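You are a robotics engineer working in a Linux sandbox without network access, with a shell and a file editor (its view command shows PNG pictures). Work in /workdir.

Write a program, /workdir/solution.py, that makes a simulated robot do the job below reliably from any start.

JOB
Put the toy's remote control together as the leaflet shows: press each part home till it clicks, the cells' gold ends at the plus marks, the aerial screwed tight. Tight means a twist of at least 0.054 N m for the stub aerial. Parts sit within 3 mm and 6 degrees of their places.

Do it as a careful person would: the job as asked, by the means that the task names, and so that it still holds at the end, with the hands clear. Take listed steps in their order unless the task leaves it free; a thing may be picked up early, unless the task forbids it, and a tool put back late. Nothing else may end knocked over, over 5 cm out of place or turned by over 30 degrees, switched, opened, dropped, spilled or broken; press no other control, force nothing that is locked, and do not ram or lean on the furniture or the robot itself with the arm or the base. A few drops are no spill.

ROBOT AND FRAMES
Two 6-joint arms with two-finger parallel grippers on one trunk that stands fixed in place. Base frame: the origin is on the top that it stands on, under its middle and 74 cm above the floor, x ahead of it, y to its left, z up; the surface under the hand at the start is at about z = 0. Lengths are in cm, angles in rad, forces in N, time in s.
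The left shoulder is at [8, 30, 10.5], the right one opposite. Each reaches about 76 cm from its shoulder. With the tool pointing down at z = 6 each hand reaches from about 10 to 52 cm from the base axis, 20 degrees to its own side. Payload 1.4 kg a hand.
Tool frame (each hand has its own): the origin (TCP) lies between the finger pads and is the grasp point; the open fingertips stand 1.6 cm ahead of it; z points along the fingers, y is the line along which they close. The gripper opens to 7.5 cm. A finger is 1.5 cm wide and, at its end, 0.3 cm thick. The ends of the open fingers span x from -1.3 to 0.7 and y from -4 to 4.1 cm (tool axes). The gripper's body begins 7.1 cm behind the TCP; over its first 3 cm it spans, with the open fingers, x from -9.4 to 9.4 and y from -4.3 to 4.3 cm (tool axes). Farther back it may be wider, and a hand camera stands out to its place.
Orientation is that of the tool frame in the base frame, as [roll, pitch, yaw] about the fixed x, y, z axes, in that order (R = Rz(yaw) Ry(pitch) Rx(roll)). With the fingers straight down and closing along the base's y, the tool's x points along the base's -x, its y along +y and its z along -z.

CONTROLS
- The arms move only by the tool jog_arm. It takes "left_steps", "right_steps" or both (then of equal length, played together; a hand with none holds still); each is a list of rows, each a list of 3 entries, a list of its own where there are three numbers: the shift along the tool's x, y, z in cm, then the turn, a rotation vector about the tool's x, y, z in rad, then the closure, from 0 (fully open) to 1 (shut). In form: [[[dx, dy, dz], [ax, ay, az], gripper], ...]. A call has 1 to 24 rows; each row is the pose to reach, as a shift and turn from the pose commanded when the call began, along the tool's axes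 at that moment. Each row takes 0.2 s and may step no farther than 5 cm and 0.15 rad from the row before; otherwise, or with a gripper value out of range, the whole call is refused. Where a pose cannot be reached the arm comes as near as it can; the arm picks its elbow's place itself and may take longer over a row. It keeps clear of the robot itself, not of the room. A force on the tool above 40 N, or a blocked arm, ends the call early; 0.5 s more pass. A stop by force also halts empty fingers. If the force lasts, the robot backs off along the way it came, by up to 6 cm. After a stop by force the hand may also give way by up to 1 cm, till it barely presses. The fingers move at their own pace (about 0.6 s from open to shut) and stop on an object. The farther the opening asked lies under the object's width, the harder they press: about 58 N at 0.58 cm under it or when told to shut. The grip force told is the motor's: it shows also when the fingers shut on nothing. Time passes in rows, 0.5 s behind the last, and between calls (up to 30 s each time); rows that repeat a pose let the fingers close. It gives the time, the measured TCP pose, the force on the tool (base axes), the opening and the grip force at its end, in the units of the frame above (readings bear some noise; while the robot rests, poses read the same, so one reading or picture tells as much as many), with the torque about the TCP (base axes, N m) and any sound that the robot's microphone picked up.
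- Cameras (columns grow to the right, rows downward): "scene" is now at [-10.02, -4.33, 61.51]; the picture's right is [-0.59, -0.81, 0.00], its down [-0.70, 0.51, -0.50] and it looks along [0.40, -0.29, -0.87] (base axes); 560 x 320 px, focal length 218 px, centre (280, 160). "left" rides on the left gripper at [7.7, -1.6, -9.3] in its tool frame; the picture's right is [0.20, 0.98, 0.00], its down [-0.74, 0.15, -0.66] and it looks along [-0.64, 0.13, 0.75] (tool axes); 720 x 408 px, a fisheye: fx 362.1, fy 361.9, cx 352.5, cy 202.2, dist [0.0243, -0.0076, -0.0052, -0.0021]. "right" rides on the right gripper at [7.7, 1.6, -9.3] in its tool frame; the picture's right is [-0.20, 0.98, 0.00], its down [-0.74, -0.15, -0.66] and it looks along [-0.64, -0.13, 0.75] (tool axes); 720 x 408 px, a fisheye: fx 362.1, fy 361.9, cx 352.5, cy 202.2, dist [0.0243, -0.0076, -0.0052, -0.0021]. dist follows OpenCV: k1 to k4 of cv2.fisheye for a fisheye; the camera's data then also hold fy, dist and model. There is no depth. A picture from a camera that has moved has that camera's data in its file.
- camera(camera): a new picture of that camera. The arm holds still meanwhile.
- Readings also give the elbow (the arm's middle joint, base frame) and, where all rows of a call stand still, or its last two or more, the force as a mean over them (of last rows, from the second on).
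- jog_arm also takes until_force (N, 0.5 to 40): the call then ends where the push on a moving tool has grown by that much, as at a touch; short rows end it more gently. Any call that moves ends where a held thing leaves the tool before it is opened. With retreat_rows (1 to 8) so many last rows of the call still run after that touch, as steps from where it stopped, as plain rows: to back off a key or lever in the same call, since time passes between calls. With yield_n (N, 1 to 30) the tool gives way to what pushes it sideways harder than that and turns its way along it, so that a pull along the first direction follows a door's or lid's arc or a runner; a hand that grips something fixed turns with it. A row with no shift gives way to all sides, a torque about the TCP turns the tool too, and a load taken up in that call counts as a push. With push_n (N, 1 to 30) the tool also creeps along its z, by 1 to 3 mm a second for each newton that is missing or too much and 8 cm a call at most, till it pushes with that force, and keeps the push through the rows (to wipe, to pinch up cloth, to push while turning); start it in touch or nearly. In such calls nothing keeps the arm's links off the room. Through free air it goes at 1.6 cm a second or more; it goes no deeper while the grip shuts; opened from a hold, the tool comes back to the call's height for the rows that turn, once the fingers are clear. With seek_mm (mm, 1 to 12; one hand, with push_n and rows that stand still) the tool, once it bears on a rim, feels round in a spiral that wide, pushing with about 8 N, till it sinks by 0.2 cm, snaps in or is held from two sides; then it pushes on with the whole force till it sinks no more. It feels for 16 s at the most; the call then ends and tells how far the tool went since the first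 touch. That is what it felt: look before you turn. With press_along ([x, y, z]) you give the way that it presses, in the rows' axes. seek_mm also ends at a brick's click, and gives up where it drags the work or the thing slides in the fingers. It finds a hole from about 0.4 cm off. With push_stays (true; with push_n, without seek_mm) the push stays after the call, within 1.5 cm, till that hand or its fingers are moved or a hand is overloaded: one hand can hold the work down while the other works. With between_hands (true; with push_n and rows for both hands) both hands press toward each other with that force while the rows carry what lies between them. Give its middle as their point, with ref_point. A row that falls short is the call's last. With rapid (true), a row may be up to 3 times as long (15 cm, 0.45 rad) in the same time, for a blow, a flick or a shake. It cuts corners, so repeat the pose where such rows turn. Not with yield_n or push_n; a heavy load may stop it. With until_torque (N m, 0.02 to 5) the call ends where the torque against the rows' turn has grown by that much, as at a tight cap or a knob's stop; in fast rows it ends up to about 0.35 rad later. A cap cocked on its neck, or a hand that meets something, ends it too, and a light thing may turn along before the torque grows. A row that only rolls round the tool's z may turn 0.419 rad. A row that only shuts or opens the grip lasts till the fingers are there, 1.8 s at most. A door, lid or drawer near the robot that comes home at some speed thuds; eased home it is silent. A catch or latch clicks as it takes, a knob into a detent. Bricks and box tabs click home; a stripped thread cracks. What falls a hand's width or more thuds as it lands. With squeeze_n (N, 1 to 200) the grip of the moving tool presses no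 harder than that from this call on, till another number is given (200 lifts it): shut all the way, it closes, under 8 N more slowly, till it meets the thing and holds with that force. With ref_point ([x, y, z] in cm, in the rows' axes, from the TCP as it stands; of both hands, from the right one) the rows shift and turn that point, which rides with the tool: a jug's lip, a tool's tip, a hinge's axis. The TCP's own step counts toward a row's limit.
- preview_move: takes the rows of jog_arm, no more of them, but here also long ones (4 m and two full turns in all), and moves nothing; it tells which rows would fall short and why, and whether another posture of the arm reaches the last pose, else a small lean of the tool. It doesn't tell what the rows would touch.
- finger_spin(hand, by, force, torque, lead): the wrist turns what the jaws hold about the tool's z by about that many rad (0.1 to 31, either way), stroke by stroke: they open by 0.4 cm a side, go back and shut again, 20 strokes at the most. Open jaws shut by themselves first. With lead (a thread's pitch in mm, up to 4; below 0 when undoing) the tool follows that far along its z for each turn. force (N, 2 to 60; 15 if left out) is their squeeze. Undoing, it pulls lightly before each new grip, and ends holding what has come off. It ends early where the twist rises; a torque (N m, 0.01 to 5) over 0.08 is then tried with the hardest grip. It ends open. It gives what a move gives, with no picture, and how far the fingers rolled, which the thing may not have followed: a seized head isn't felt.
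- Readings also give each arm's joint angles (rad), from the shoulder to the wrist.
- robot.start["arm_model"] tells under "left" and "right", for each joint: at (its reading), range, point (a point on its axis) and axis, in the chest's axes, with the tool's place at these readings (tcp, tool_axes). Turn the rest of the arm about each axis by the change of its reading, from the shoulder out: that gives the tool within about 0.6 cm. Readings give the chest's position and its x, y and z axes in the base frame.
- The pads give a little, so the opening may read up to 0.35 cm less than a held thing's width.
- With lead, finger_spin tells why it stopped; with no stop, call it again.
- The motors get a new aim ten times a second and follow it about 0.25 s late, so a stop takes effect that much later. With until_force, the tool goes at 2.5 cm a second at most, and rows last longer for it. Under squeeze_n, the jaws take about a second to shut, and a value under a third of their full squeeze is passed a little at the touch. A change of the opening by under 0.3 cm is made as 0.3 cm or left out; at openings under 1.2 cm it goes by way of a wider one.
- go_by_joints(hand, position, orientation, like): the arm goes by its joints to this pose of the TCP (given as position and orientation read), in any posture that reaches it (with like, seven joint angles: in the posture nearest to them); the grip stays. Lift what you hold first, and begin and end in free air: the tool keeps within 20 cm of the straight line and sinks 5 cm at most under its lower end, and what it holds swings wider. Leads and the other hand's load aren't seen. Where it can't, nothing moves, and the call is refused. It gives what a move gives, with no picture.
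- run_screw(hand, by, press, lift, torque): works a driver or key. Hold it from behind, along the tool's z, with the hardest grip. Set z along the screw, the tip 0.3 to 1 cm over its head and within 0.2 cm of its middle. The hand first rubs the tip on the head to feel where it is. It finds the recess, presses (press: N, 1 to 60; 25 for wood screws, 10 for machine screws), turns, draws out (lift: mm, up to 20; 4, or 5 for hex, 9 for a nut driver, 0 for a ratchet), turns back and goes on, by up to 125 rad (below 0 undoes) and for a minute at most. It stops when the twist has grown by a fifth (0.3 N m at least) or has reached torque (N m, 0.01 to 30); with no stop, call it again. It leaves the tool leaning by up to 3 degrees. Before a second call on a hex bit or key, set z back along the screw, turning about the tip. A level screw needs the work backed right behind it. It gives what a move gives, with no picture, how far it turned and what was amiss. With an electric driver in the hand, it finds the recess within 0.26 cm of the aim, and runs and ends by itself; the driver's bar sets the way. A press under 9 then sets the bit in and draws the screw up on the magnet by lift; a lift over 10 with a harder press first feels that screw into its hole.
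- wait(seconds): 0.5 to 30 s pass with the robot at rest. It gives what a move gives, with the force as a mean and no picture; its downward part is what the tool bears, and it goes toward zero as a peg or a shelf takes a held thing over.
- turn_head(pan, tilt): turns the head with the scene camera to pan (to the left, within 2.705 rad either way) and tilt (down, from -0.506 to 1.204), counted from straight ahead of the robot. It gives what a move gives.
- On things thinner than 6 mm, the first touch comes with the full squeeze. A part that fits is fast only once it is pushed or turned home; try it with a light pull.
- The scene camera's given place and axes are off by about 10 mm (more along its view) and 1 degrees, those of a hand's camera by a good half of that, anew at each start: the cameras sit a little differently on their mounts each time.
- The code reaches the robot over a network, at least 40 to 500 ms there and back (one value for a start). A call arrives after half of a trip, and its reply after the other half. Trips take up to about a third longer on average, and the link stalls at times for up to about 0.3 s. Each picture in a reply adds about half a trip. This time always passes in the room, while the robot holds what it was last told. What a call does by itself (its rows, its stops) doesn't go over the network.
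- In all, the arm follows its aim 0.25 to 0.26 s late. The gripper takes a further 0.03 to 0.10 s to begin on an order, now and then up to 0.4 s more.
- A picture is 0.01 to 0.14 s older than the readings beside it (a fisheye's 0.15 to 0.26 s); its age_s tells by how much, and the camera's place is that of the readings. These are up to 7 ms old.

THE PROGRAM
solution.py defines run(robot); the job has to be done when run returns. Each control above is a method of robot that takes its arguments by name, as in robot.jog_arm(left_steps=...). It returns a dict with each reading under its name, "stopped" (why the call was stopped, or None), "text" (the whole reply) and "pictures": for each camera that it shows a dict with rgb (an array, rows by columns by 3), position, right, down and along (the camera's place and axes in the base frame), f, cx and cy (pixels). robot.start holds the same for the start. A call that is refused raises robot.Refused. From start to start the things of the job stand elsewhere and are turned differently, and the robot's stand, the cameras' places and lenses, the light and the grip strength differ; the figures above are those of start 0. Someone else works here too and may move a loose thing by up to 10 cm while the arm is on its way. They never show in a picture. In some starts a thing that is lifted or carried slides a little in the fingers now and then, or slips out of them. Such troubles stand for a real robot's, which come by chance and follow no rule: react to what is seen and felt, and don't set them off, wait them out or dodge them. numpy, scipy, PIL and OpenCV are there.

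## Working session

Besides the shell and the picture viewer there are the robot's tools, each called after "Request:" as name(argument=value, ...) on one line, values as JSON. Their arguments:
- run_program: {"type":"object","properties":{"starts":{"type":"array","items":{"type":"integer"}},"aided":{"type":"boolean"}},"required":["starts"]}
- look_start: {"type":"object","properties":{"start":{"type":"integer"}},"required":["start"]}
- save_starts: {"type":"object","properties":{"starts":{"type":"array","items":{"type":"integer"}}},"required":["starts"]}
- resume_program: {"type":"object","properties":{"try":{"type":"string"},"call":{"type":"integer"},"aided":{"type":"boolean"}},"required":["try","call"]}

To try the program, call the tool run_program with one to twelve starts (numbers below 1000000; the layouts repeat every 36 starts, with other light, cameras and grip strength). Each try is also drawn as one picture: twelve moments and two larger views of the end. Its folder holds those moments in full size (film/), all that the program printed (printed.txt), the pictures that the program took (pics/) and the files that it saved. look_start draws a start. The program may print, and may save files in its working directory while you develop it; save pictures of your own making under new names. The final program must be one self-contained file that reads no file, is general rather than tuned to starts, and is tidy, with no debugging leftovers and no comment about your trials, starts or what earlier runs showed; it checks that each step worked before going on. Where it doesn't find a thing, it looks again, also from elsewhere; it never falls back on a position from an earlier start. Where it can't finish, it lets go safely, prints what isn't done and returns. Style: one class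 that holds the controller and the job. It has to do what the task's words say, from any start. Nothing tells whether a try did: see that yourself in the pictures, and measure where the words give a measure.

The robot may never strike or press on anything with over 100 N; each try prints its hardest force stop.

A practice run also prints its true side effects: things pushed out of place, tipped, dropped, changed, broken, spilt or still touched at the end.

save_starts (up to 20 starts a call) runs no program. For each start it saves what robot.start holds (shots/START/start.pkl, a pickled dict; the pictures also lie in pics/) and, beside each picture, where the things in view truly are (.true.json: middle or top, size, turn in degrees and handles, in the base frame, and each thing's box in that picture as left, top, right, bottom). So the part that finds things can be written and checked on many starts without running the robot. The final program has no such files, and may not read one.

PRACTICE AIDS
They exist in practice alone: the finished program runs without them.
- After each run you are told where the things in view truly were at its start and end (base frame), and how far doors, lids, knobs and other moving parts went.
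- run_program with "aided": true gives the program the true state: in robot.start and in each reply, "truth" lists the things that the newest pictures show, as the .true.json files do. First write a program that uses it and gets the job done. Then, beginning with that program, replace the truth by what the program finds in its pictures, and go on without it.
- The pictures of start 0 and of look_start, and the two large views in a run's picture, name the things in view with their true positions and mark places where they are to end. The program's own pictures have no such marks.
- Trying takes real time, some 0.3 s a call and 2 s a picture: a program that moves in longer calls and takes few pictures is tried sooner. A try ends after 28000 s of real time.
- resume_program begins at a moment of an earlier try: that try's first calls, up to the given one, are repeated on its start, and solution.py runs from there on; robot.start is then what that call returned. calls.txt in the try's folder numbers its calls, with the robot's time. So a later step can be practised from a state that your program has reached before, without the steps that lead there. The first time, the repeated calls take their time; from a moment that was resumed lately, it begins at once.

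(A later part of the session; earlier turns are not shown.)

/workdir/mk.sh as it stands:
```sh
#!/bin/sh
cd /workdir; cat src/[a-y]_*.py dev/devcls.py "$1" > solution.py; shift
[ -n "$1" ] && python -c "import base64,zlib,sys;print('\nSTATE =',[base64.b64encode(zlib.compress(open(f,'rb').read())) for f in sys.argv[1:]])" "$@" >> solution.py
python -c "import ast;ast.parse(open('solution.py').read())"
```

Request:
run_program(starts=[288,289,290,291,292,293,294,295,296,297,298,299])

```text
start 288: the program ran to its end; ended at 1304 s after 911 calls; force stops 0; side effects: none; picture: runs/096_start288/film.png
truly, at the start (base frame, cm): remote control case middle [22.7, -13.3, 1.7], turned -19.0 degrees; horn button middle [35.5, -25.3, 0.9], turned -48.0 degrees; battery cell middle [19.0, 7.9, 0.7], turned 19.0 degrees; battery cell middle [29.1, 6.5, 1.3], turned -52.0 degrees; circuit board middle [35.7, 6.9, 2.0], turned -113.0 degrees; lever switch middle [18.0, -26.5, 1.0], turned 47.0 degrees; lever switch middle [29.7, -33.3, 1.0], turned -152.0 degrees; radio module middle [27.1, -43.7, 0.5], turned -19.0 degrees; face cover middle [15.3, -56.9, 0.7], turned 169.0 degrees; lever knob middle [23.8, -23.9, 0.6], turned 22.0 degrees; stub aerial middle [27.4, 3.1, 4.2], turned -113.0 degrees; battery cover middle [42.3, -12.7, 0.6], turned 93.0 degrees; parts rest middle [32.4, 7.3, 0.8], turned -113.0 degrees; remote control leaflet middle [61.1, -8.8, 13.3], turned -91.0 degrees; core pin holder middle [31.0, 61.5, 1.0], turned -90.0 degrees
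truly, at the end (base frame, cm): remote control case middle [21.6, -4.3, 1.7], turned -55.0 degrees; horn button middle [22.5, -3.7, 2.2], turned -59.0 degrees; battery cell middle [21.7, -7.7, 1.4], turned -55.0 degrees; battery cell middle [18.4, -3.1, 1.3], turned -54.0 degrees; lever switch middle [24.9, -7.0, 2.7], turned -54.0 degrees; lever switch middle [20.1, -0.3, 2.7], turned -54.0 degrees; face cover middle [22.6, -3.6, 1.9], turned -54.0 degrees; lever knob middle [20.1, -0.3, 3.9], turned -45.0 degrees; lever knob middle [24.9, -7.0, 3.9], turned -54.0 degrees; stub aerial middle [26.5, -9.2, 6.3], turned 132.0 degrees; battery cover middle [20.0, -5.4, 1.8], turned 125.0 degrees; parts rest middle [32.4, 7.3, 0.8], turned -113.0 degrees; core pin holder middle [31.0, 61.5, 1.0], turned -90.0 degrees; remote control leaflet middle [61.1, -8.8, 13.3], turned -91.0 degrees

start 289: the program ran to its end; ended at 1694 s after 1080 calls; force stops 0; side effects: none; picture: runs/096_start289/film.png
truly, at the start (base frame, cm): remote control case middle [54.5, -39.1, 1.7], turned 35.0 degrees; horn button middle [32.9, -36.6, 0.9], turned 144.0 degrees; battery cell middle [5.2, -10.7, 0.7], turned 104.0 degrees; battery cell middle [11.3, -2.9, 0.7], turned 18.0 degrees; circuit board middle [15.7, 13.4, 2.0], turned -45.0 degrees; lever switch middle [30.4, -12.9, 1.0], turned -163.0 degrees; lever switch middle [40.7, -14.4, 1.0], turned -44.0 degrees; radio module middle [38.2, -20.1, 0.5], turned -32.0 degrees; face cover middle [22.4, -19.6, 0.7], turned 112.0 degrees; lever knob middle [31.7, 8.8, 0.6], turned 44.0 degrees; lever knob middle [48.1, -17.2, 0.6], turned -165.0 degrees; stub aerial middle [16.1, 4.2, 4.2], turned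 -45.0 degrees; battery cover middle [45.6, -6.2, 0.6], turned -50.0 degrees; parts rest middle [14.1, 10.5, 0.8], turned -45.0 degrees; remote control leaflet middle [52.0, 9.7, 13.3], turned -41.0 degrees
truly, at the end (base frame, cm): remote control case middle [25.7, -1.1, 1.7], turned 18.0 degrees; horn button middle [25.3, 0.0, 2.2], turned 177.0 degrees; lever switch middle [29.2, 1.3, 2.7], turned 108.0 degrees; lever switch middle [21.4, -1.2, 2.7], turned 18.0 degrees; face cover middle [25.3, 0.1, 1.9], turned 18.0 degrees; lever knob middle [29.2, 1.3, 3.9], turned 109.0 degrees; lever knob middle [21.4, -1.2, 3.9], turned -149.0 degrees; stub aerial middle [31.8, 2.2, 6.3], turned 153.0 degrees; battery cover middle [26.3, -2.9, 1.8], turned 18.0 degrees; parts rest middle [14.1, 10.5, 0.8], turned -45.0 degrees; remote control leaflet middle [52.0, 9.7, 13.3], turned -41.0 degrees

start 290: the program ran to its end; ended at 1477 s after 999 calls; force stops 0; side effects: none; picture: runs/096_start290/film.png
truly, at the start (base frame, cm): remote control case middle [16.5, 0.7, 1.7], turned -170.0 degrees; horn button middle [32.3, -6.1, 0.9], turned 38.0 degrees; battery cell middle [17.1, 27.1, 1.1], turned 45.0 degrees; battery cell middle [34.4, 26.7, 0.7], turned -111.0 degrees; circuit board middle [27.7, 25.0, 2.0], turned -90.0 degrees; lever switch middle [21.4, -34.9, 1.0], turned 69.0 degrees; lever switch middle [19.6, -23.1, 1.0], turned 117.0 degrees; radio module middle [20.9, -13.3, 0.5], turned 64.0 degrees; face cover middle [45.1, -27.2, 0.7], turned 27.0 degrees; lever knob middle [37.0, 7.5, 0.6], turned -101.0 degrees; lever knob middle [25.6, -33.1, 0.6], turned 22.0 degrees; stub aerial middle [21.5, 18.2, 4.2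], turned -90.0 degrees; battery cover middle [7.4, 14.6, 0.6], turned 32.0 degrees; parts rest middle [24.5, 24.0, 0.8], turned -90.0 degrees; remote control leaflet middle [53.5, 11.1, 13.3], turned -93.0 degrees
truly, at the end (base frame, cm): remote control case middle [20.0, 0.7, 1.7], turned 25.0 degrees; horn button middle [19.5, 1.8, 2.2], turned 49.0 degrees; lever switch middle [15.8, 0.1, 2.7], turned 115.0 degrees; face cover middle [19.5, 1.8, 1.9], turned 25.0 degrees; lever knob middle [23.2, 3.5, 3.9], turned -123.0 degrees; lever knob middle [15.8, 0.1, 3.9], turned 14.0 degrees; stub aerial middle [25.6, 4.7, 6.3], turned 66.0 degrees; battery cover middle [20.8, -1.0, 1.8], turned 25.0 degrees; parts rest middle [24.5, 24.0, 0.8], turned -90.0 degrees; remote control leaflet middle [53.5, 11.1, 13.3], turned -93.0 degrees

start 291: the program ran to its end; ended at 1612 s after 1062 calls; force stops 0; side effects: none; picture: runs/096_start291/film.png
truly, at the start (base frame, cm): remote control case middle [28.4, -9.0, 1.7], turned 103.0 degrees; horn button middle [35.4, -23.2, 0.9], turned 109.0 degrees; battery cell middle [33.7, 15.8, 0.7], turned 147.0 degrees; battery cell middle [45.8, 15.3, 0.7], turned 71.0 degrees; circuit board middle [23.7, 23.2, 2.0], turned -69.0 degrees; lever switch middle [29.7, -21.1, 1.0], turned -51.0 degrees; lever switch middle [21.8, 2.4, 1.0], turned -39.0 degrees; radio module middle [36.7, -27.6, 0.5], turned -155.0 degrees; face cover middle [25.3, -36.3, 0.7], turned 93.0 degrees; stub aerial middle [20.3, 14.6, 4.2], turned -69.0 degrees; battery cover middle [39.6, -8.9, 0.6], turned 66.0 degrees; parts rest middle [21.1, 21.1, 0.8], turned -69.0 degrees; remote control leaflet middle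 [61.0, -0.7, 13.3], turned -89.0 degrees; core pin holder middle [31.0, 71.5, 1.0], turned -90.0 degrees
truly, at the end (base frame, cm): remote control case middle [20.7, -5.7, 1.7], turned -38.0 degrees; horn button middle [21.4, -4.8, 2.2], turned 16.0 degrees; battery cell middle [21.7, -9.0, 1.4], turned -39.0 degrees; battery cell middle [17.3, -5.5, 1.4], turned -38.0 degrees; lever switch middle [18.1, -2.3, 2.7], turned -38.0 degrees; lever switch middle [24.6, -7.3, 2.7], turned 53.0 degrees; face cover middle [21.4, -4.8, 1.9], turned -38.0 degrees; lever knob middle [24.6, -7.3, 3.9], turned -26.0 degrees; lever knob middle [18.1, -2.3, 3.9], turned -146.0 degrees; stub aerial middle [26.8, -8.9, 6.3], turned 22.0 degrees; battery cover middle [19.5, -7.3, 1.8], turned 142.0 degrees; parts rest middle [21.1, 21.2, 0.8], turned -69.0 degrees; remote control leaflet middle [61.0, -0.7, 13.3], turned -89.0 degrees

start 292: the program ran to its end; ended at 1438 s after 957 calls; force stops 0; side effects: none; picture: runs/096_start292/film.png
truly, at the start (base frame, cm): remote control case middle [32.7, -17.8, 1.7], turned 154.0 degrees; horn button middle [34.6, -51.2, 0.9], turned -162.0 degrees; battery cell middle [5.4, 10.8, 0.7], turned -175.0 degrees; battery cell middle [14.7, 9.2, 0.7], turned 174.0 degrees; circuit board middle [39.7, 7.4, 2.0], turned -79.0 degrees; lever switch middle [13.2, -44.1, 1.0], turned 174.0 degrees; radio module middle [37.8, -32.3, 0.5], turned 77.0 degrees; face cover middle [34.2, -41.8, 0.7], turned 160.0 degrees; lever knob middle [27.4, -27.2, 0.6], turned -77.0 degrees; stub aerial middle [34.9, -0.4, 4.2], turned -79.0 degrees; battery cover middle [15.6, -7.3, 0.6], turned 140.0 degrees;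 parts rest middle [36.7, 5.9, 0.8], turned -79.0 degrees; remote control leaflet middle [60.1, -9.4, 13.3], turned -94.0 degrees; core pin holder middle [31.0, 61.5, 1.0], turned -90.0 degrees
truly, at the end (base frame, cm): remote control case middle [20.5, 0.2, 1.7], turned -37.0 degrees; horn button middle [21.2, 1.1, 2.2], turned 143.0 degrees; battery cell middle [17.1, 0.3, 1.4], turned -37.0 degrees; battery cell middle [21.6, -3.0, 1.4], turned -39.0 degrees; lever switch middle [17.9, 3.5, 2.7], turned -36.0 degrees; face cover middle [21.3, 1.1, 1.9], turned -37.0 degrees; lever knob middle [17.9, 3.5, 3.9], turned -154.0 degrees; lever knob middle [24.5, -1.4, 3.9], turned 38.0 degrees; stub aerial middle [26.7, -3.0, 6.3], turned 42.0 degrees; battery cover middle [19.4, -1.4, 1.8], turned 143.0 degrees; parts rest middle [36.6, 5.8, 0.8], turned -79.0 degrees; core pin holder middle [31.0, 61.5, 1.0], turned -90.0 degrees; remote control leaflet middle [60.1, -9.4, 13.3], turned -94.0 degrees

start 293: the program ran to its end; ended at 1501 s after 1030 calls; force stops 0; side effects: none; picture: runs/096_start293/film.png
truly, at the start (base frame, cm): remote control case middle [40.0, -24.9, 1.7], turned -17.0 degrees; battery cell middle [9.4, 7.1, 0.7], turned 15.0 degrees; battery cell middle [17.9, 5.5, 0.7], turned 104.0 degrees; circuit board middle [40.3, 10.7, 2.0], turned -102.0 degrees; lever switch middle [22.2, -5.9, 1.0], turned 124.0 degrees; lever switch middle [12.2, -11.9, 1.0], turned 27.0 degrees; radio module middle [26.4, -1.4, 0.5], turned 11.0 degrees; face cover middle [22.5, -19.5, 0.7], turned -163.0 degrees; lever knob middle [32.8, -49.4, 0.6], turned -115.0 degrees; lever knob middle [46.0, -39.4, 0.6],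 turned -9.0 degrees; stub aerial middle [32.8, 5.4, 4.2], turned -102.0 degrees; battery cover middle [39.7, -8.0, 0.6], turned -75.0 degrees; remote control leaflet middle [60.9, -23.4, 13.3], turned -88.0 degrees; parts rest middle [37.0, 10.4, 0.8], turned -102.0 degrees; core pin holder middle [31.0, 61.5, 1.0], turned -90.0 degrees
truly, at the end (base frame, cm): remote control case middle [21.3, 15.3, 1.7], turned -45.0 degrees; horn button middle [22.1, 16.2, 2.2], turned 90.0 degrees; battery cell middle [17.9, 16.0, 1.4], turned -44.0 degrees; battery cell middle [21.9, 12.0, 1.4], turned -47.0 degrees; lever switch middle [25.0, 13.3, 2.7], turned 134.0 degrees; lever switch middle [19.2, 19.1, 2.7], turned -135.0 degrees; face cover middle [22.1, 16.2, 1.9], turned -45.0 degrees; lever knob middle [19.2, 19.1, 3.9], turned -118.0 degrees; lever knob middle [25.0, 13.3, 3.9], turned 3.0 degrees; stub aerial middle [26.9, 11.4, 6.3], turned 35.0 degrees; battery cover middle [19.9, 14.0, 1.8], turned -45.0 degrees; parts rest middle [37.0, 10.4, 0.8], turned -102.0 degrees; core pin holder middle [31.0, 61.5, 1.0], turned -90.0 degrees

start 294: the program ran to its end; ended at 1600 s after 1018 calls; force stops 0; side effects: none; picture: runs/096_start294/film.png
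truly, at the start (base frame, cm): remote control case middle [34.8, -11.3, 1.7], turned 161.0 degrees; horn button middle [41.9, -30.6, 0.9], turned 179.0 degrees; battery cell middle [10.8, 10.3, 0.7], turned 93.0 degrees; battery cell middle [23.6, 23.3, 0.7], turned -90.0 degrees; circuit board middle [34.7, 8.0, 2.0], turned -91.0 degrees; lever switch middle [34.2, -45.6, 1.0], turned 33.0 degrees; lever switch middle [46.1, -17.7, 1.0], turned 61.0 degrees; radio module middle [14.2, -9.5, 0.5], turned 159.0 degrees; face cover middle [31.7, -33.7, 0.7], turned 130.0 degrees; stub aerial middle [28.4, 1.3, 4.2], turned -91.0 degrees; battery cover middle [44.8, 6.4, 0.6], turned -96.0 degrees; remote control leaflet middle [60.3, -14.0, 13.3], turned -90.0 degrees; parts rest middle [31.5, 7.0, 0.8], turned -91.0 degrees; core pin holder middle [31.0, 61.5, 1.0], turned -90.0 degrees
truly, at the end (base frame, cm): remote control case middle [19.2, 2.0, 1.7], turned -95.0 degrees; horn button middle [20.4, 1.9, 2.2], turned 147.0 degrees; lever switch middle [20.7, 6.0, 2.7], turned 175.0 degrees; lever switch middle [20.0, -2.1, 2.7], turned -94.0 degrees; face cover middle [20.4, 1.9, 1.9], turned -95.0 degrees; lever knob middle [20.7, 6.0, 3.9], turned -31.0 degrees; lever knob middle [20.0, -2.1, 3.9], turned -73.0 degrees; stub aerial middle [19.8, -4.8, 6.3], turned -157.0 degrees; battery cover middle [17.3, 2.2, 1.8], turned -95.0 degrees; parts rest middle [31.5, 7.0, 0.8], turned -91.0 degrees

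start 295: the program ran to its end; ended at 1514 s after 1031 calls; force stops 0; side effects: none; picture: runs/096_start295/film.png
truly, at the start (base frame, cm): remote control case middle [11.5, -11.5, 1.7], turned -102.0 degrees; battery cell middle [17.3, 6.2, 0.7], turned 130.0 degrees; battery cell middle [10.1, 17.1, 0.7], turned 84.0 degrees; circuit board middle [39.4, 20.6, 2.0], turned -101.0 degrees; lever switch middle [33.4, 0.9, 1.0], turned 47.0 degrees; lever switch middle [34.4, -15.3, 1.0], turned 138.0 degrees; radio module middle [25.6, -33.5, 0.5], turned -117.0 degrees; face cover middle [42.9, -26.8, 0.7], turned 110.0 degrees; stub aerial middle [32.0, 15.2, 4.2], turned -101.0 degrees; battery cover middle [39.8, -1.7, 0.6], turned -105.0 degrees; parts rest middle [36.0, 20.3, 0.8], turned -101.0 degrees; remote control leaflet middle [61.9, -0.4, 13.3], turned -89.0 degrees; core pin holder middle [31.0, 71.5, 1.0], turned -90.0 degrees
truly, at the end (base frame, cm): remote control case middle [21.6, -13.5, 1.7], turned 154.0 degrees; horn button middle [21.1, -14.5, 2.2], turned -20.0 degrees; battery cell middle [20.0, -10.5, 1.4], turned 153.0 degrees; battery cell middle [25.0, -13.0, 1.4], turned 153.0 degrees; lever switch middle [24.8, -16.3, 2.7], turned -116.0 degrees; face cover middle [21.1, -14.5, 1.9], turned 153.0 degrees; lever knob middle [17.5, -12.7, 3.9], turned 164.0 degrees; lever knob middle [24.8, -16.3, 3.9], turned -160.0 degrees; stub aerial middle [15.0, -11.5, 6.3], turned -85.0 degrees; battery cover middle [22.5, -11.7, 1.8], turned 154.0 degrees; parts rest middle [36.0, 20.4, 0.8], turned -102.0 degrees; remote control leaflet middle [61.9, -0.4, 13.3], turned -89.0 degrees

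start 296: the program ran to its end; ended at 1321 s after 895 calls; force stops 0; side effects: none; picture: runs/096_start296/film.png
truly, at the start (base frame, cm): remote control case middle [32.0, 0.1, 1.7], turned -40.0 degrees; horn button middle [23.8, 16.9, 0.9], turned -116.0 degrees; battery cell middle [13.5, 24.4, 0.7], turned -153.0 degrees; battery cell middle [25.0, 32.7, 1.3], turned 4.0 degrees; circuit board middle [32.9, 31.6, 2.0], turned -89.0 degrees; lever switch middle [26.4, 11.2, 1.0], turned -22.0 degrees; lever switch middle [25.7, -13.7, 1.0], turned -167.0 degrees; radio module middle [23.3, -20.4, 0.5], turned -75.0 degrees; face cover middle [13.8, -10.3, 0.7], turned 160.0 degrees; lever knob middle [38.9, -10.5, 0.6], turned -136.0 degrees; lever knob middle [35.0, -9.6, 0.6], turned -168.0 degrees; stub aerial middle [26.9, 24.7, 4.2], turned -89.0 degrees; battery cover middle [43.9, 20.1, 0.6], turned 96.0 degrees; parts rest middle [29.8, 30.5, 0.8], turned -89.0 degrees; remote control leaflet middle [60.2, 3.4, 13.3], turned -91.0 degrees
truly, at the end (base frame, cm): remote control case middle [32.9, 0.8, 1.7], turned -60.0 degrees; horn button middle [33.8, 1.3, 2.2], turned -114.0 degrees; lever switch middle [35.9, -2.2, 2.7], turned 31.0 degrees; lever switch middle [31.8, 4.9, 2.7], turned -150.0 degrees; face cover middle [33.9, 1.4, 1.9], turned -60.0 degrees; lever knob middle [31.8, 4.9, 3.9], turned -130.0 degrees; lever knob middle [35.9, -2.2, 3.9], turned -169.0 degrees; stub aerial middle [37.3, -4.5, 6.3], turned 26.0 degrees; battery cover middle [31.2, -0.2, 1.8], turned 120.0 degrees; parts rest middle [29.8, 30.5, 0.8], turned -89.0 degrees; remote control leaflet middle [60.2, 3.4, 13.3], turned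 -91.0 degrees

start 297: the program ran to its end; ended at 1560 s after 945 calls; force stops 0; side effects: none; picture: runs/096_start297/film.png
truly, at the start (base frame, cm): remote control case middle [31.5, 22.4, 1.7], turned -5.0 degrees; horn button middle [28.7, -7.6, 0.9], turned -26.0 degrees; battery cell middle [8.9, 48.8, 0.7], turned 153.0 degrees; battery cell middle [22.6, 35.1, 0.7], turned 139.0 degrees; circuit board middle [37.6, 41.4, 2.0], turned -82.0 degrees; lever switch middle [14.7, 7.6, 1.0], turned 41.0 degrees; lever switch middle [23.9, -16.0, 1.0], turned -122.0 degrees; radio module middle [41.9, 3.6, 0.5], turned -110.0 degrees; face cover middle [29.3, -27.1, 0.7], turned 110.0 degrees; stub aerial middle [32.4, 33.8, 4.2], turned -82.0 degrees; battery cover middle [31.7, 10.1, 0.6], turned -20.0 degrees; parts rest middle [34.6, 40.0, 0.8], turned -82.0 degrees; remote control leaflet middle [56.9, 21.8, 13.3], turned -88.0 degrees
truly, at the end (base frame, cm): remote control case middle [19.9, 2.0, 1.7], turned -157.0 degrees; horn button middle [20.3, 0.9, 2.2], turned -147.0 degrees; lever switch middle [16.6, -0.7, 2.7], turned -157.0 degrees; lever switch middle [24.1, 2.5, 2.7], turned 23.0 degrees; face cover middle [20.4, 0.9, 1.9], turned -157.0 degrees; lever knob middle [16.6, -0.7, 3.9], turned -164.0 degrees; lever knob middle [24.1, 2.5, 3.9], turned 68.0 degrees; stub aerial middle [14.1, -1.8, 6.3], turned -82.0 degrees; battery cover middle [19.1, 3.8, 1.8], turned 23.0 degrees; parts rest middle [34.6, 40.0, 0.8], turned -82.0 degrees; remote control leaflet middle [56.9, 21.8, 13.3], turned -88.0 degrees

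start 298: the program ran to its end; ended at 1437 s after 931 calls; force stops 0; side effects: none; picture: runs/096_start298/film.png
truly, at the start (base frame, cm): remote control case middle [17.1, 1.3, 1.7], turned -169.0 degrees; horn button middle [26.2, -9.3, 0.9], turned -1.0 degrees; battery cell middle [37.2, 32.3, 1.3], turned -25.0 degrees; battery cell middle [16.3, 20.4, 0.7], turned 76.0 degrees; circuit board middle [43.2, 25.4, 2.0], turned -92.0 degrees; lever switch middle [29.7, -17.0, 1.0], turned 57.0 degrees; lever switch middle [28.9, 17.9, 1.0], turned 54.0 degrees; radio module middle [47.6, -9.4, 0.5], turned -47.0 degrees; face cover middle [33.6, -30.0, 0.7], turned -166.0 degrees; lever knob middle [36.5, -11.9, 0.6], turned -179.0 degrees; stub aerial middle [36.7, 18.9, 4.2], turned -92.0 degrees; battery cover middle [40.9, -1.1, 0.6], turned -88.0 degrees; parts rest middle [39.9, 24.5, 0.8], turned -92.0 degrees; remote control leaflet middle [61.2, 5.5, 13.3], turned -88.0 degrees
truly, at the end (base frame, cm): remote control case middle [21.8, 1.0, 1.7], turned -39.0 degrees; horn button middle [22.5, 1.9, 2.2], turned -74.0 degrees; lever switch middle [25.7, -0.7, 2.7], turned -39.0 degrees; lever switch middle [19.3, 4.5, 2.7], turned -40.0 degrees; face cover middle [22.5, 1.9, 1.9], turned -39.0 degrees; lever knob middle [25.7, -0.7, 3.9], turned -163.0 degrees; lever knob middle [19.3, 4.5, 3.9], turned -41.0 degrees; stub aerial middle [27.8, -2.4, 6.3], turned -126.0 degrees; battery cover middle [20.6, -0.5, 1.8], turned -40.0 degrees; parts rest middle [39.9, 24.5, 0.8], turned -92.0 degrees; remote control leaflet middle [61.2, 5.5, 13.3], turned -88.0 degrees

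start 299: the program ran to its end; ended at 1517 s after 1082 calls; force stops 0; side effects: none; picture: runs/096_start299/film.png
truly, at the start (base frame, cm): remote control case middle [22.9, 5.6, 1.7], turned 3.0 degrees; battery cell middle [17.4, 19.7, 0.7], turned -22.0 degrees; battery cell middle [14.7, 24.4, 0.7], turned 160.0 degrees; circuit board middle [37.3, 21.3, 2.0], turned -125.0 degrees; lever switch middle [31.1, -3.8, 1.0], turned 107.0 degrees; lever switch middle [19.0, -15.3, 1.0], turned 163.0 degrees; radio module middle [17.8, -19.8, 0.5], turned 111.0 degrees; face cover middle [31.2, -32.1, 0.7], turned 16.0 degrees; lever knob middle [30.2, -15.8, 0.6], turned 153.0 degrees; lever knob middle [39.7, -38.9, 0.6], turned 100.0 degrees; stub aerial middle [28.3, 19.2, 4.2], turned -125.0 degrees; battery cover middle [45.0, -11.3, 0.6], turned -115.0 degrees; parts rest middle [34.1, 22.3, 0.8], turned -125.0 degrees; remote control leaflet middle [61.5, -3.8, 13.3], turned -91.0 degrees; core pin holder middle [31.0, 71.5, 1.0], turned -90.0 degrees
truly, at the end (base frame, cm): remote control case middle [23.5, -0.4, 1.7], turned -127.0 degrees; horn button middle [24.4, -1.2, 2.2], turned -81.0 degrees; battery cell middle [20.3, -1.5, 1.4], turned -128.0 degrees; battery cell middle [23.7, 3.0, 1.4], turned -129.0 degrees; lever switch middle [21.9, -4.4, 2.7], turned 54.0 degrees; lever switch middle [26.9, 2.1, 2.7], turned -128.0 degrees; face cover middle [24.5, -1.1, 1.9], turned -127.0 degrees; lever knob middle [21.9, -4.4, 3.9], turned 94.0 degrees; lever knob middle [26.9, 2.1, 3.9], turned -142.0 degrees; stub aerial middle [20.3, -6.6, 6.3], turned -136.0 degrees; battery cover middle [22.0, 0.7, 1.8],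 turned -127.0 degrees; parts rest middle [34.2, 22.3, 0.8], turned -125.0 degrees; remote control leaflet middle [61.5, -3.8, 13.3], turned -91.0 degrees; core pin holder middle [31.0, 71.5, 1.0], turned -90.0 degrees
```

```bash
cd /workdir; for d in runs/096_start*; do echo "$d $(wc -c < $d/printed.txt) $(ls $d | tr '\n' ' ')"; done; ls runs/096_start288/film; python - <<'E'
import cv2
im=cv2.imread('/workdir/runs/096_start288/film.png'); print(im.shape)
E
```

```text
runs/096_start288 0 calls.txt film film.png pics printed.txt solution.py 
runs/096_start289 0 calls.txt film film.png pics printed.txt solution.py 
runs/096_start290 0 calls.txt film film.png pics printed.txt solution.py 
runs/096_start291 0 calls.txt film film.png pics printed.txt solution.py 
runs/096_start292 0 calls.txt film film.png pics printed.txt solution.py 
runs/096_start293 0 calls.txt film film.png pics printed.txt solution.py 
runs/096_start294 0 calls.txt film film.png pics printed.txt solution.py 
runs/096_start295 0 calls.txt film film.png pics printed.txt solution.py 
runs/096_start296 0 calls.txt film film.png pics printed.txt solution.py 
runs/096_start297 0 calls.txt film film.png pics printed.txt solution.py 
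runs/096_start298 0 calls.txt film film.png pics printed.txt solution.py 
runs/096_start299 0 calls.txt film film.png pics printed.txt solution.py 
00_0s.png
01_38s.png
02_89s.png
03_147s.png
04_206s.png
05_324s.png
06_452s.png
07_661s.png
08_775s.png
09_953s.png
10_1115s.png
11_1304s.png
(1000, 1280, 3)
```

View /workdir/runs/096_start289/film.png

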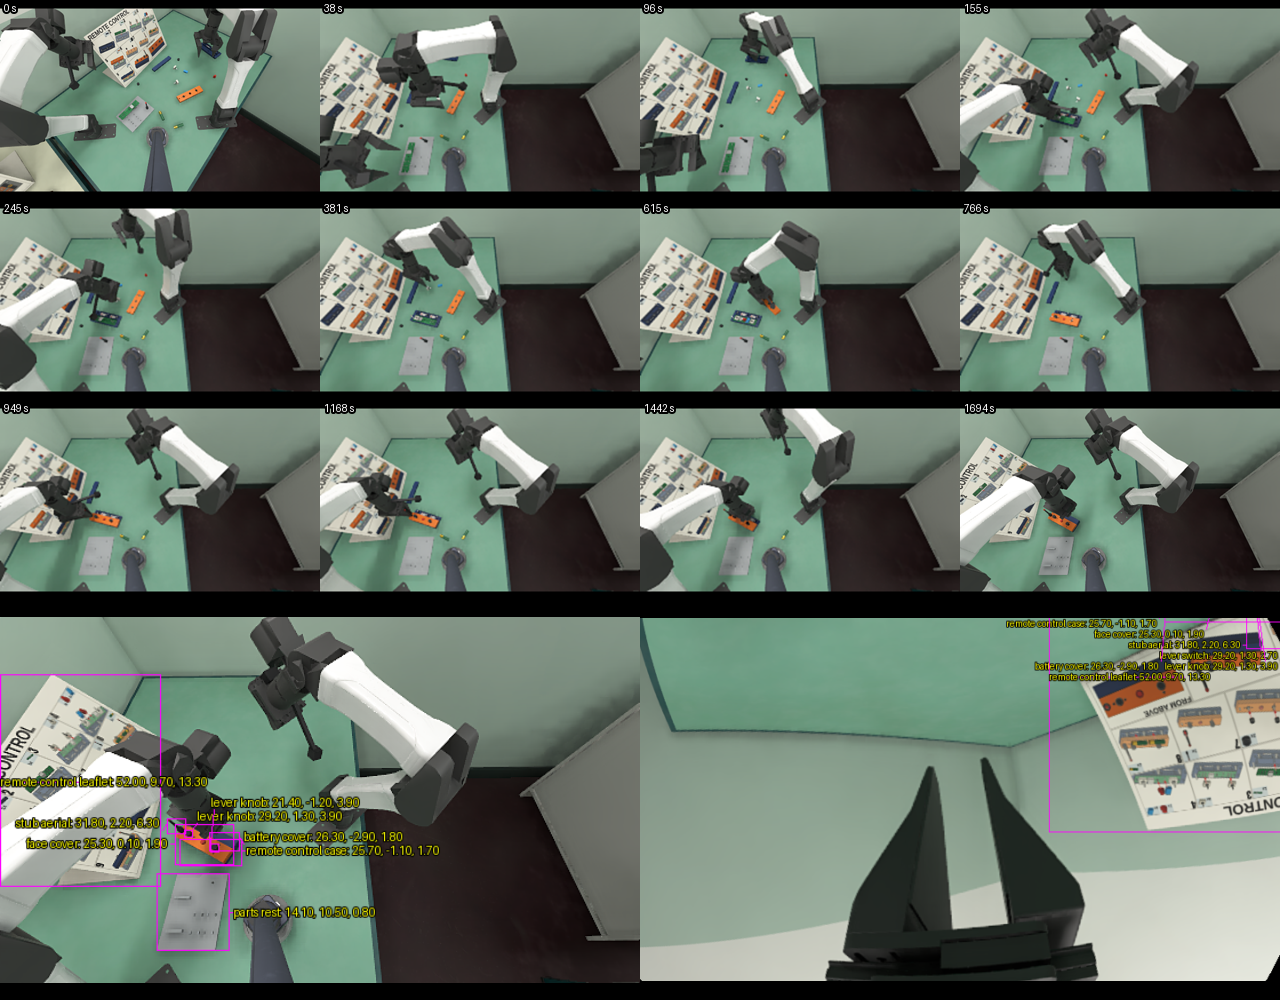

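```bash
cd /workdir && export OMP_NUM_THREADS=1 && cat > dev/hidden.py <<'E'
import sys,glob,os,cv2,numpy as np
run=int(sys.argv[1]); what=sys.argv[2]; tiles=[]
for d in sorted(glob.glob(f'/workdir/runs/{run:03d}_start*')):
    P=sorted((int(os.path.basename(f).split('_')[0]),f) for f in glob.glob(d+'/pics/*.png') if 'scene' not in f)
    best=None
    for n,f in P[::-1]:
        im=cv2.imread(f); h=cv2.cvtColor(cv2.GaussianBlur(im,(3,3),0),cv2.COLOR_BGR2HSV).astype(int)
        gold=((h[...,0]>=19)&(h[...,0]<=33)&(h[...,1]>150)&(h[...,2]>90)).astype(np.uint8)
        k,lab,st,c=cv2.connectedComponentsWithStats(cv2.morphologyEx(gold,cv2.MORPH_CLOSE,np.ones((7,7),np.uint8)))
        big=[i for i in range(1,k) if st[i,4]>350]
        if len(big)>=2:
            cc=c[big].mean(0); best=(n,im,cc); break
    n,im,cc=best
    x=int(np.clip(cc[0]-195,0,330)); y=int(np.clip(cc[1]-130,0,148))
    t=im[y:y+260,x:x+390].copy(); cv2.putText(t,f'{d[-3:]}:{n}/{P[-1][0]}',(3,14),0,0.5,(255,255,255),1); tiles.append(t)
while len(tiles)%4: tiles.append(np.zeros_like(tiles[0]))
cv2.imwrite('/workdir/pics/m.png',np.vstack([np.hstack(tiles[i:i+4]) for i in range(0,len(tiles),4)]))
E
python dev/hidden.py 96 cells
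```

```text
Traceback (most recent call last):
  File "/workdir/dev/hidden.py", line 13, in <module>
    n,im,cc=best
    ^^^^^^^
TypeError: cannot unpack non-iterable NoneType object
```

View /workdir/pics/m.png

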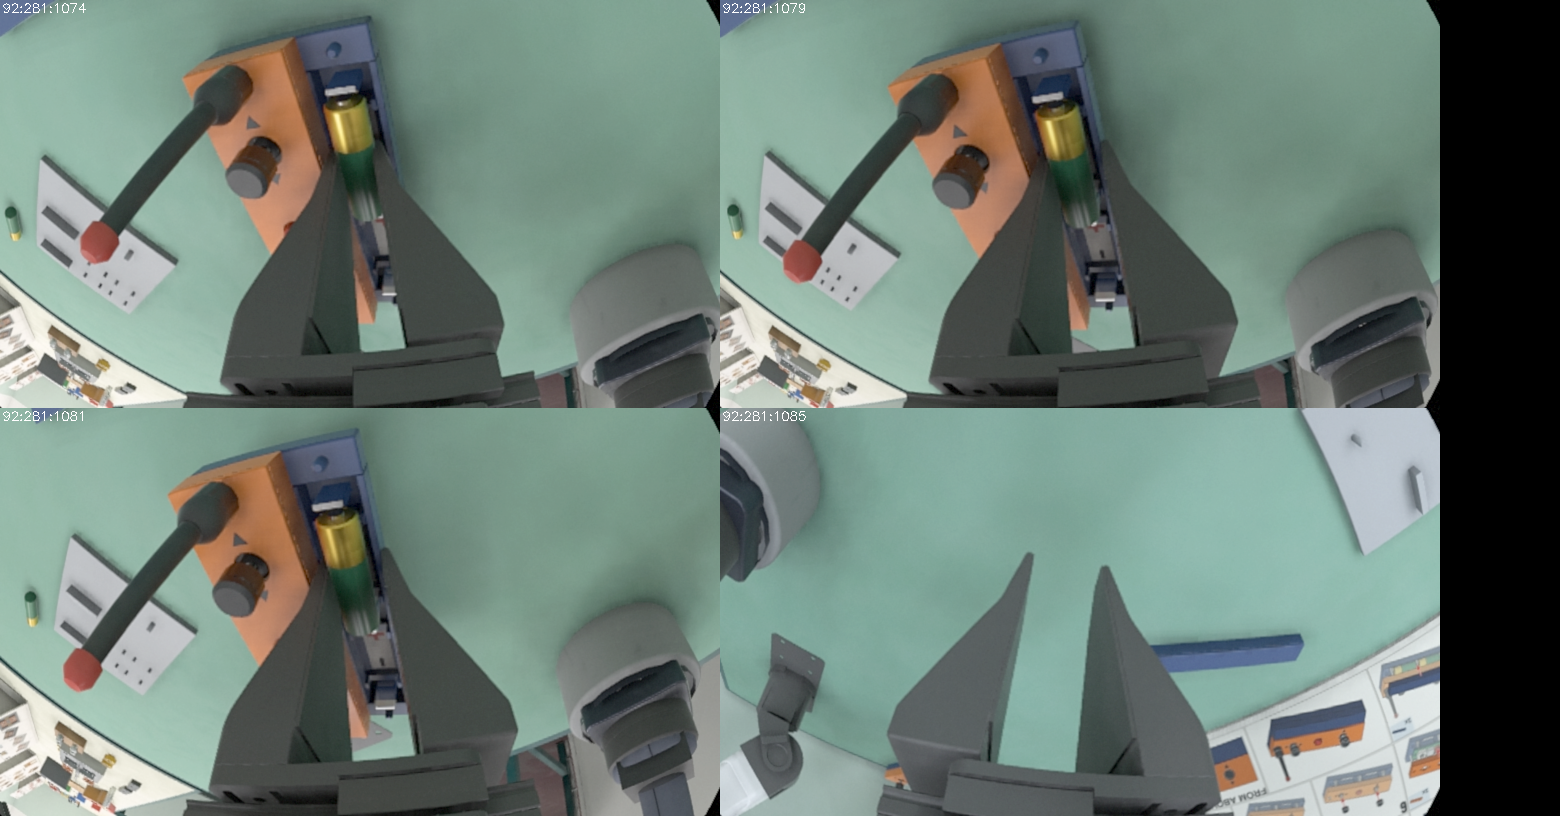

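```bash
cd /workdir && export OMP_NUM_THREADS=1 && for d in runs/096_start28[89]; do ls $d/pics/*.png | wc -l; ls $d/pics/*.png | sort -t/ -k4 -n | tail -2; grep -c camera $d/calls.txt; done; sed -i 's/st\[i,4\]>350/st[i,4]>120/; s/h\[...,1\]>150/h[...,1]>120/; s/\[::-1\]:$/[::-1][:60]:/; s/    n,im,cc=best/    if best is None: print("none",d); continue\n    n,im,cc=best/' dev/hidden.py && python dev/hidden.py 96 cells
```

```text
189
runs/096_start288/pics/959_right.png
runs/096_start288/pics/961_right.png
186
198
runs/096_start289/pics/1134_left.png
runs/096_start289/pics/1136_left.png
195
```

View /workdir/pics/m.png

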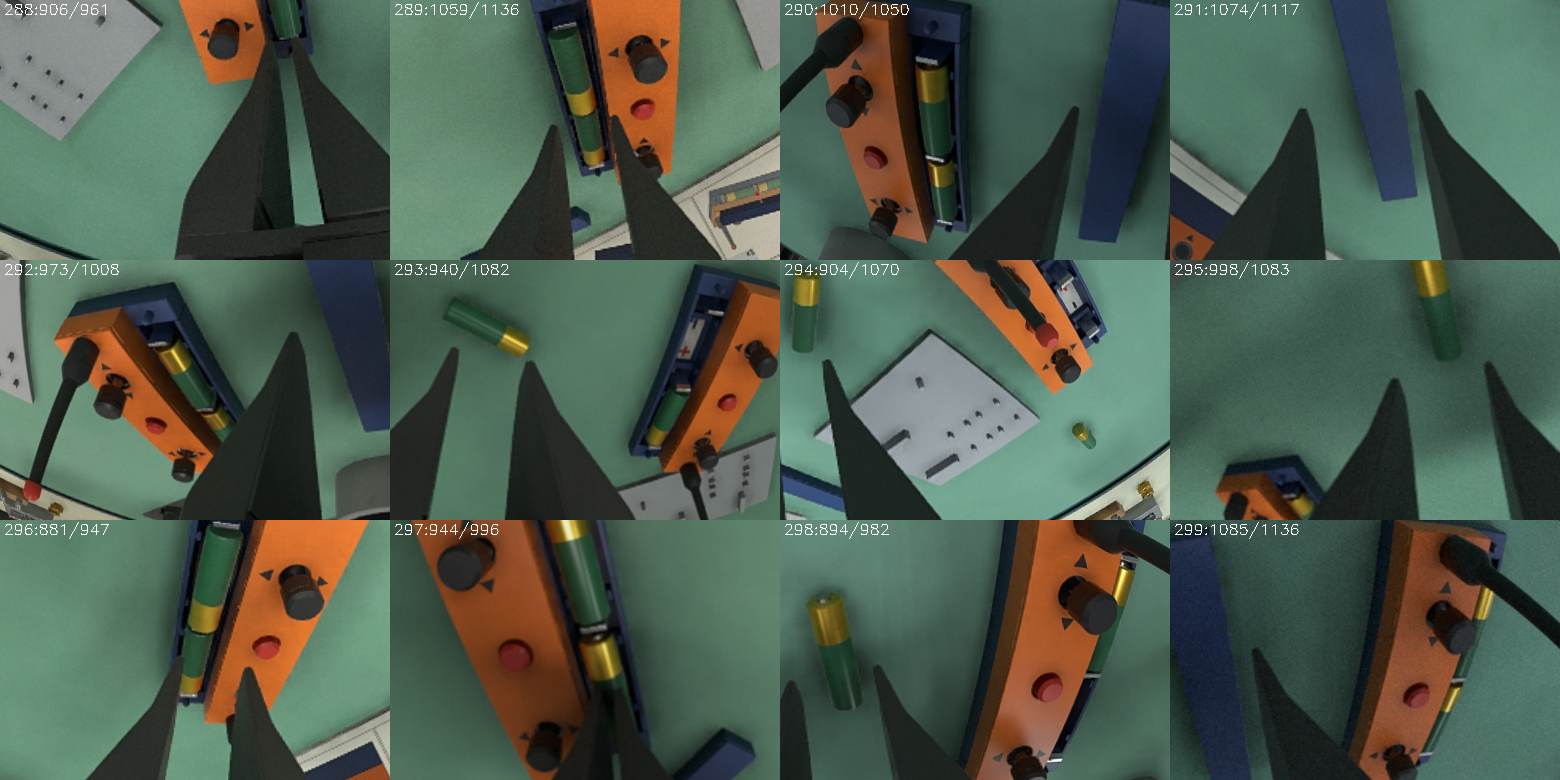

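```bash
cd /workdir && export OMP_NUM_THREADS=1 && cat > dev/strip.py <<'E'
import sys,glob,os,cv2,numpy as np
tiles=[]
for spec in sys.argv[1:]:
    run,s,*ks=spec.split(':'); d=f'/workdir/runs/{int(run):03d}_start{s}'
    P=sorted((int(os.path.basename(f).split('_')[0]),f) for f in glob.glob(d+'/pics/*.png') if 'scene' not in f)
    for k in ks:
        n,f=P[int(k)]; t=cv2.resize(cv2.imread(f)[:330,110:600],(390,263),interpolation=cv2.INTER_AREA)
        cv2.putText(t,f'{s}:{k}',(3,14),0,0.5,(255,255,255),1); tiles.append(t)
while len(tiles)%4: tiles.append(np.zeros_like(tiles[0]))
cv2.imwrite('/workdir/pics/m.png',np.vstack([np.hstack(tiles[i:i+4]) for i in range(0,len(tiles),4)]))
E
python dev/strip.py 96:294:-18:-16:-14:-12 96:298:-16:-14:-12:-10
```

```text
(no output)
```

View /workdir/pics/m.png

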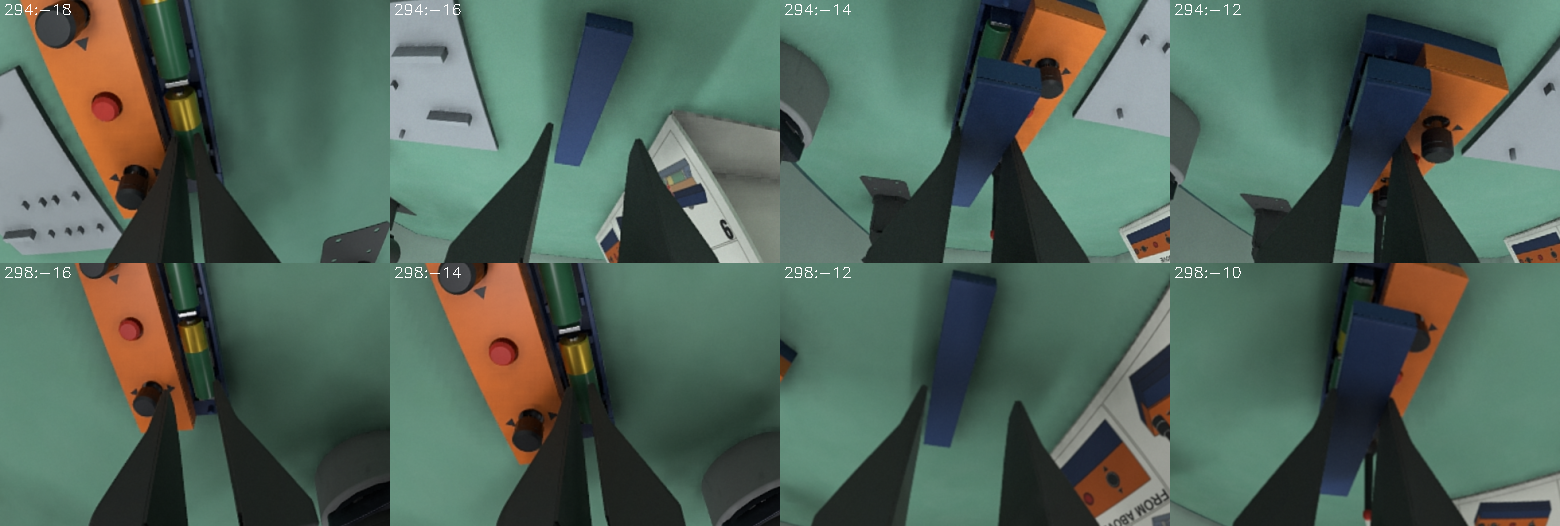

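```bash
cd /workdir && export OMP_NUM_THREADS=1 && grep -n -i "module" src/b_parts.py | head; sed -n '/^def classes/,/^def /p' src/c_vision.py | head -40
```

```text
108:    "module": kind([block(0, 0, 1.3, 2.6, 0, 0.87, SKY)], [SKY], PI),
118:SMALL = ["board", "aerial", "module", "button"] + 2 * ["cell", "lying switch", "knob"]
176:    "module": grasps(2.6, [(0, 0)], 0.28),
211:add_lying("lying module", PI / 2, 0.43, 2.6, 0.35, 0.65, (0.45, 0.7), axis=flat(0, 0, 0, PI / 2))
212:add_lying("upturned module", PI, 0.43, 2.6, 0.25, 0.65, (1.88,), axis=flat(0, 0, 0, PI / 2))
213:KINDS["upturned knob"].period, KINDS["upturned module"].period = 0, PI
215:                "module": "upturned module", "upturned module": "module"}
218:BORES = {"knob": ((0.35, 0.35, 0), 0.75), "module": ((0.25, 0.9, 0), 0.5)}
238:          place("module", -1.9, BOARD_ROW, 1.36, 0.54, 0.33, (0, 0, 0.87), 1.3),
```

```bash
cd /workdir && export OMP_NUM_THREADS=1 && cat > dev/module.py <<'E'
import sys,glob,os,cv2,numpy as np
run=int(sys.argv[1]); tiles=[]
for d in sorted(glob.glob(f'/workdir/runs/{run:03d}_start*')):
    P=sorted((int(os.path.basename(f).split('_')[0]),f) for f in glob.glob(d+'/pics/*.png') if 'scene' not in f)
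    best=None
    for n,f in P[::-1][40:]:
        im=cv2.imread(f); h=cv2.cvtColor(cv2.GaussianBlur(im,(3,3),0),cv2.COLOR_BGR2HSV).astype(int)
        m=((h[...,0]>=97)&(h[...,0]<=108)&(h[...,1]>140)&(h[...,2]>110)).astype(np.uint8)
        k,lab,st,c=cv2.connectedComponentsWithStats(m)
        if k>1 and st[1:,4].max()>900: best=(n,im,c[1+st[1:,4].argmax()]); break
    if best is None: print('none',d); continue
    n,im,cc=best
    x=int(np.clip(cc[0]-195,0,330)); y=int(np.clip(cc[1]-130,0,148))
    t=im[y:y+260,x:x+390].copy(); cv2.putText(t,f'{d[-3:]}:{n}',(3,14),0,0.5,(255,255,255),1); tiles.append(t)
while len(tiles)%4: tiles.append(np.zeros_like(tiles[0]))
cv2.imwrite('/workdir/pics/m.png',np.vstack([np.hstack(tiles[i:i+4]) for i in range(0,len(tiles),4)]))
E
python dev/module.py 96
```

```text
(no output)
```

View /workdir/pics/m.png

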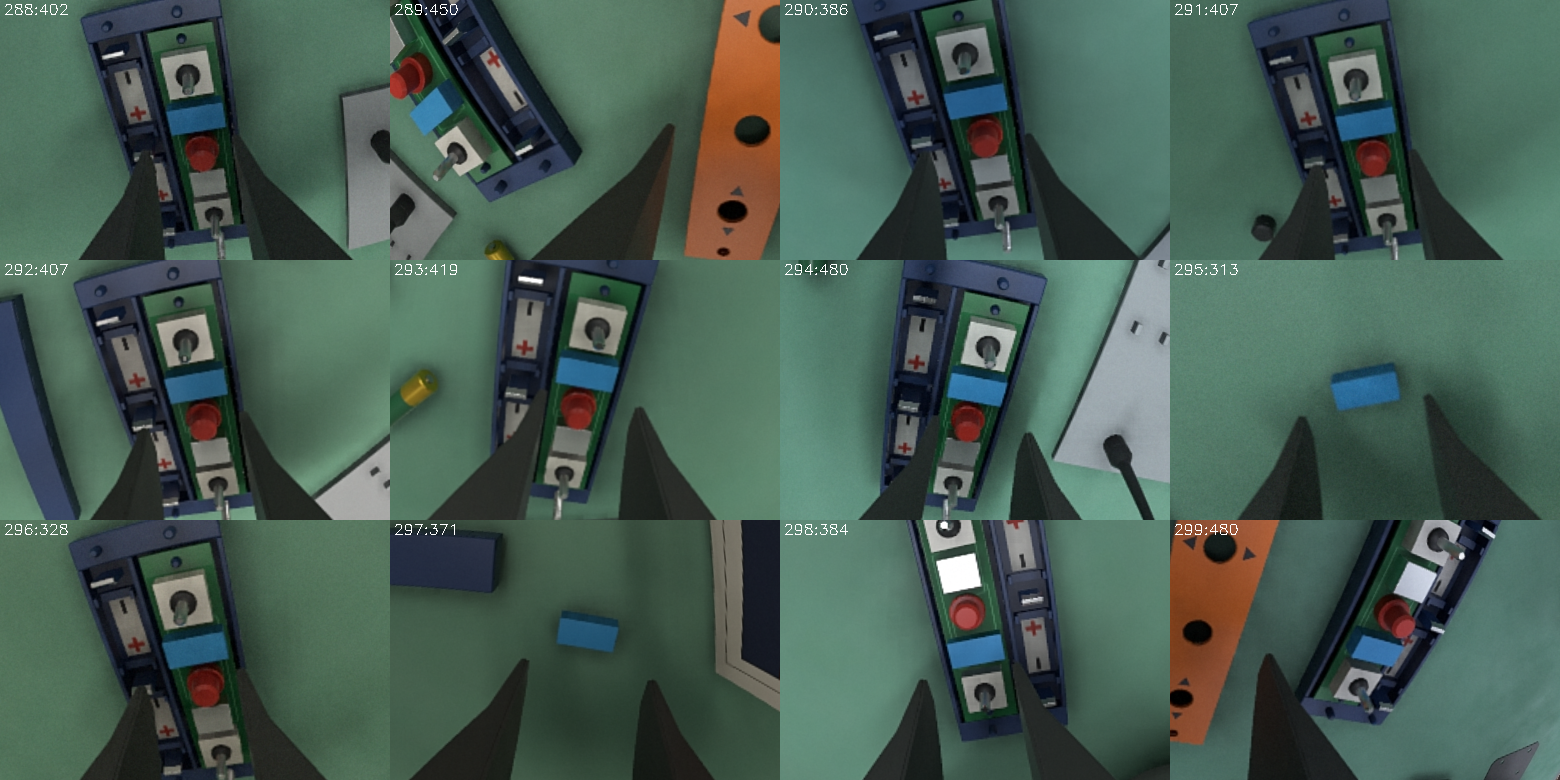

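```bash
cd /workdir && export OMP_NUM_THREADS=1 && python - <<'E'
import glob,os,subprocess
specs=[]
for s,n0 in ((295,313),(297,371)):
    P=sorted(int(os.path.basename(f).split('_')[0]) for f in glob.glob(f'/workdir/runs/096_start{s}/pics/*.png') if 'scene' not in f)
    k=P.index(n0); specs.append(f'96:{s}:'+':'.join(str(k+j) for j in (5,6,7,8)))
subprocess.run(['python','dev/strip.py']+specs)
E
./mk.sh dev/none.py
```

```text
(no output)
```

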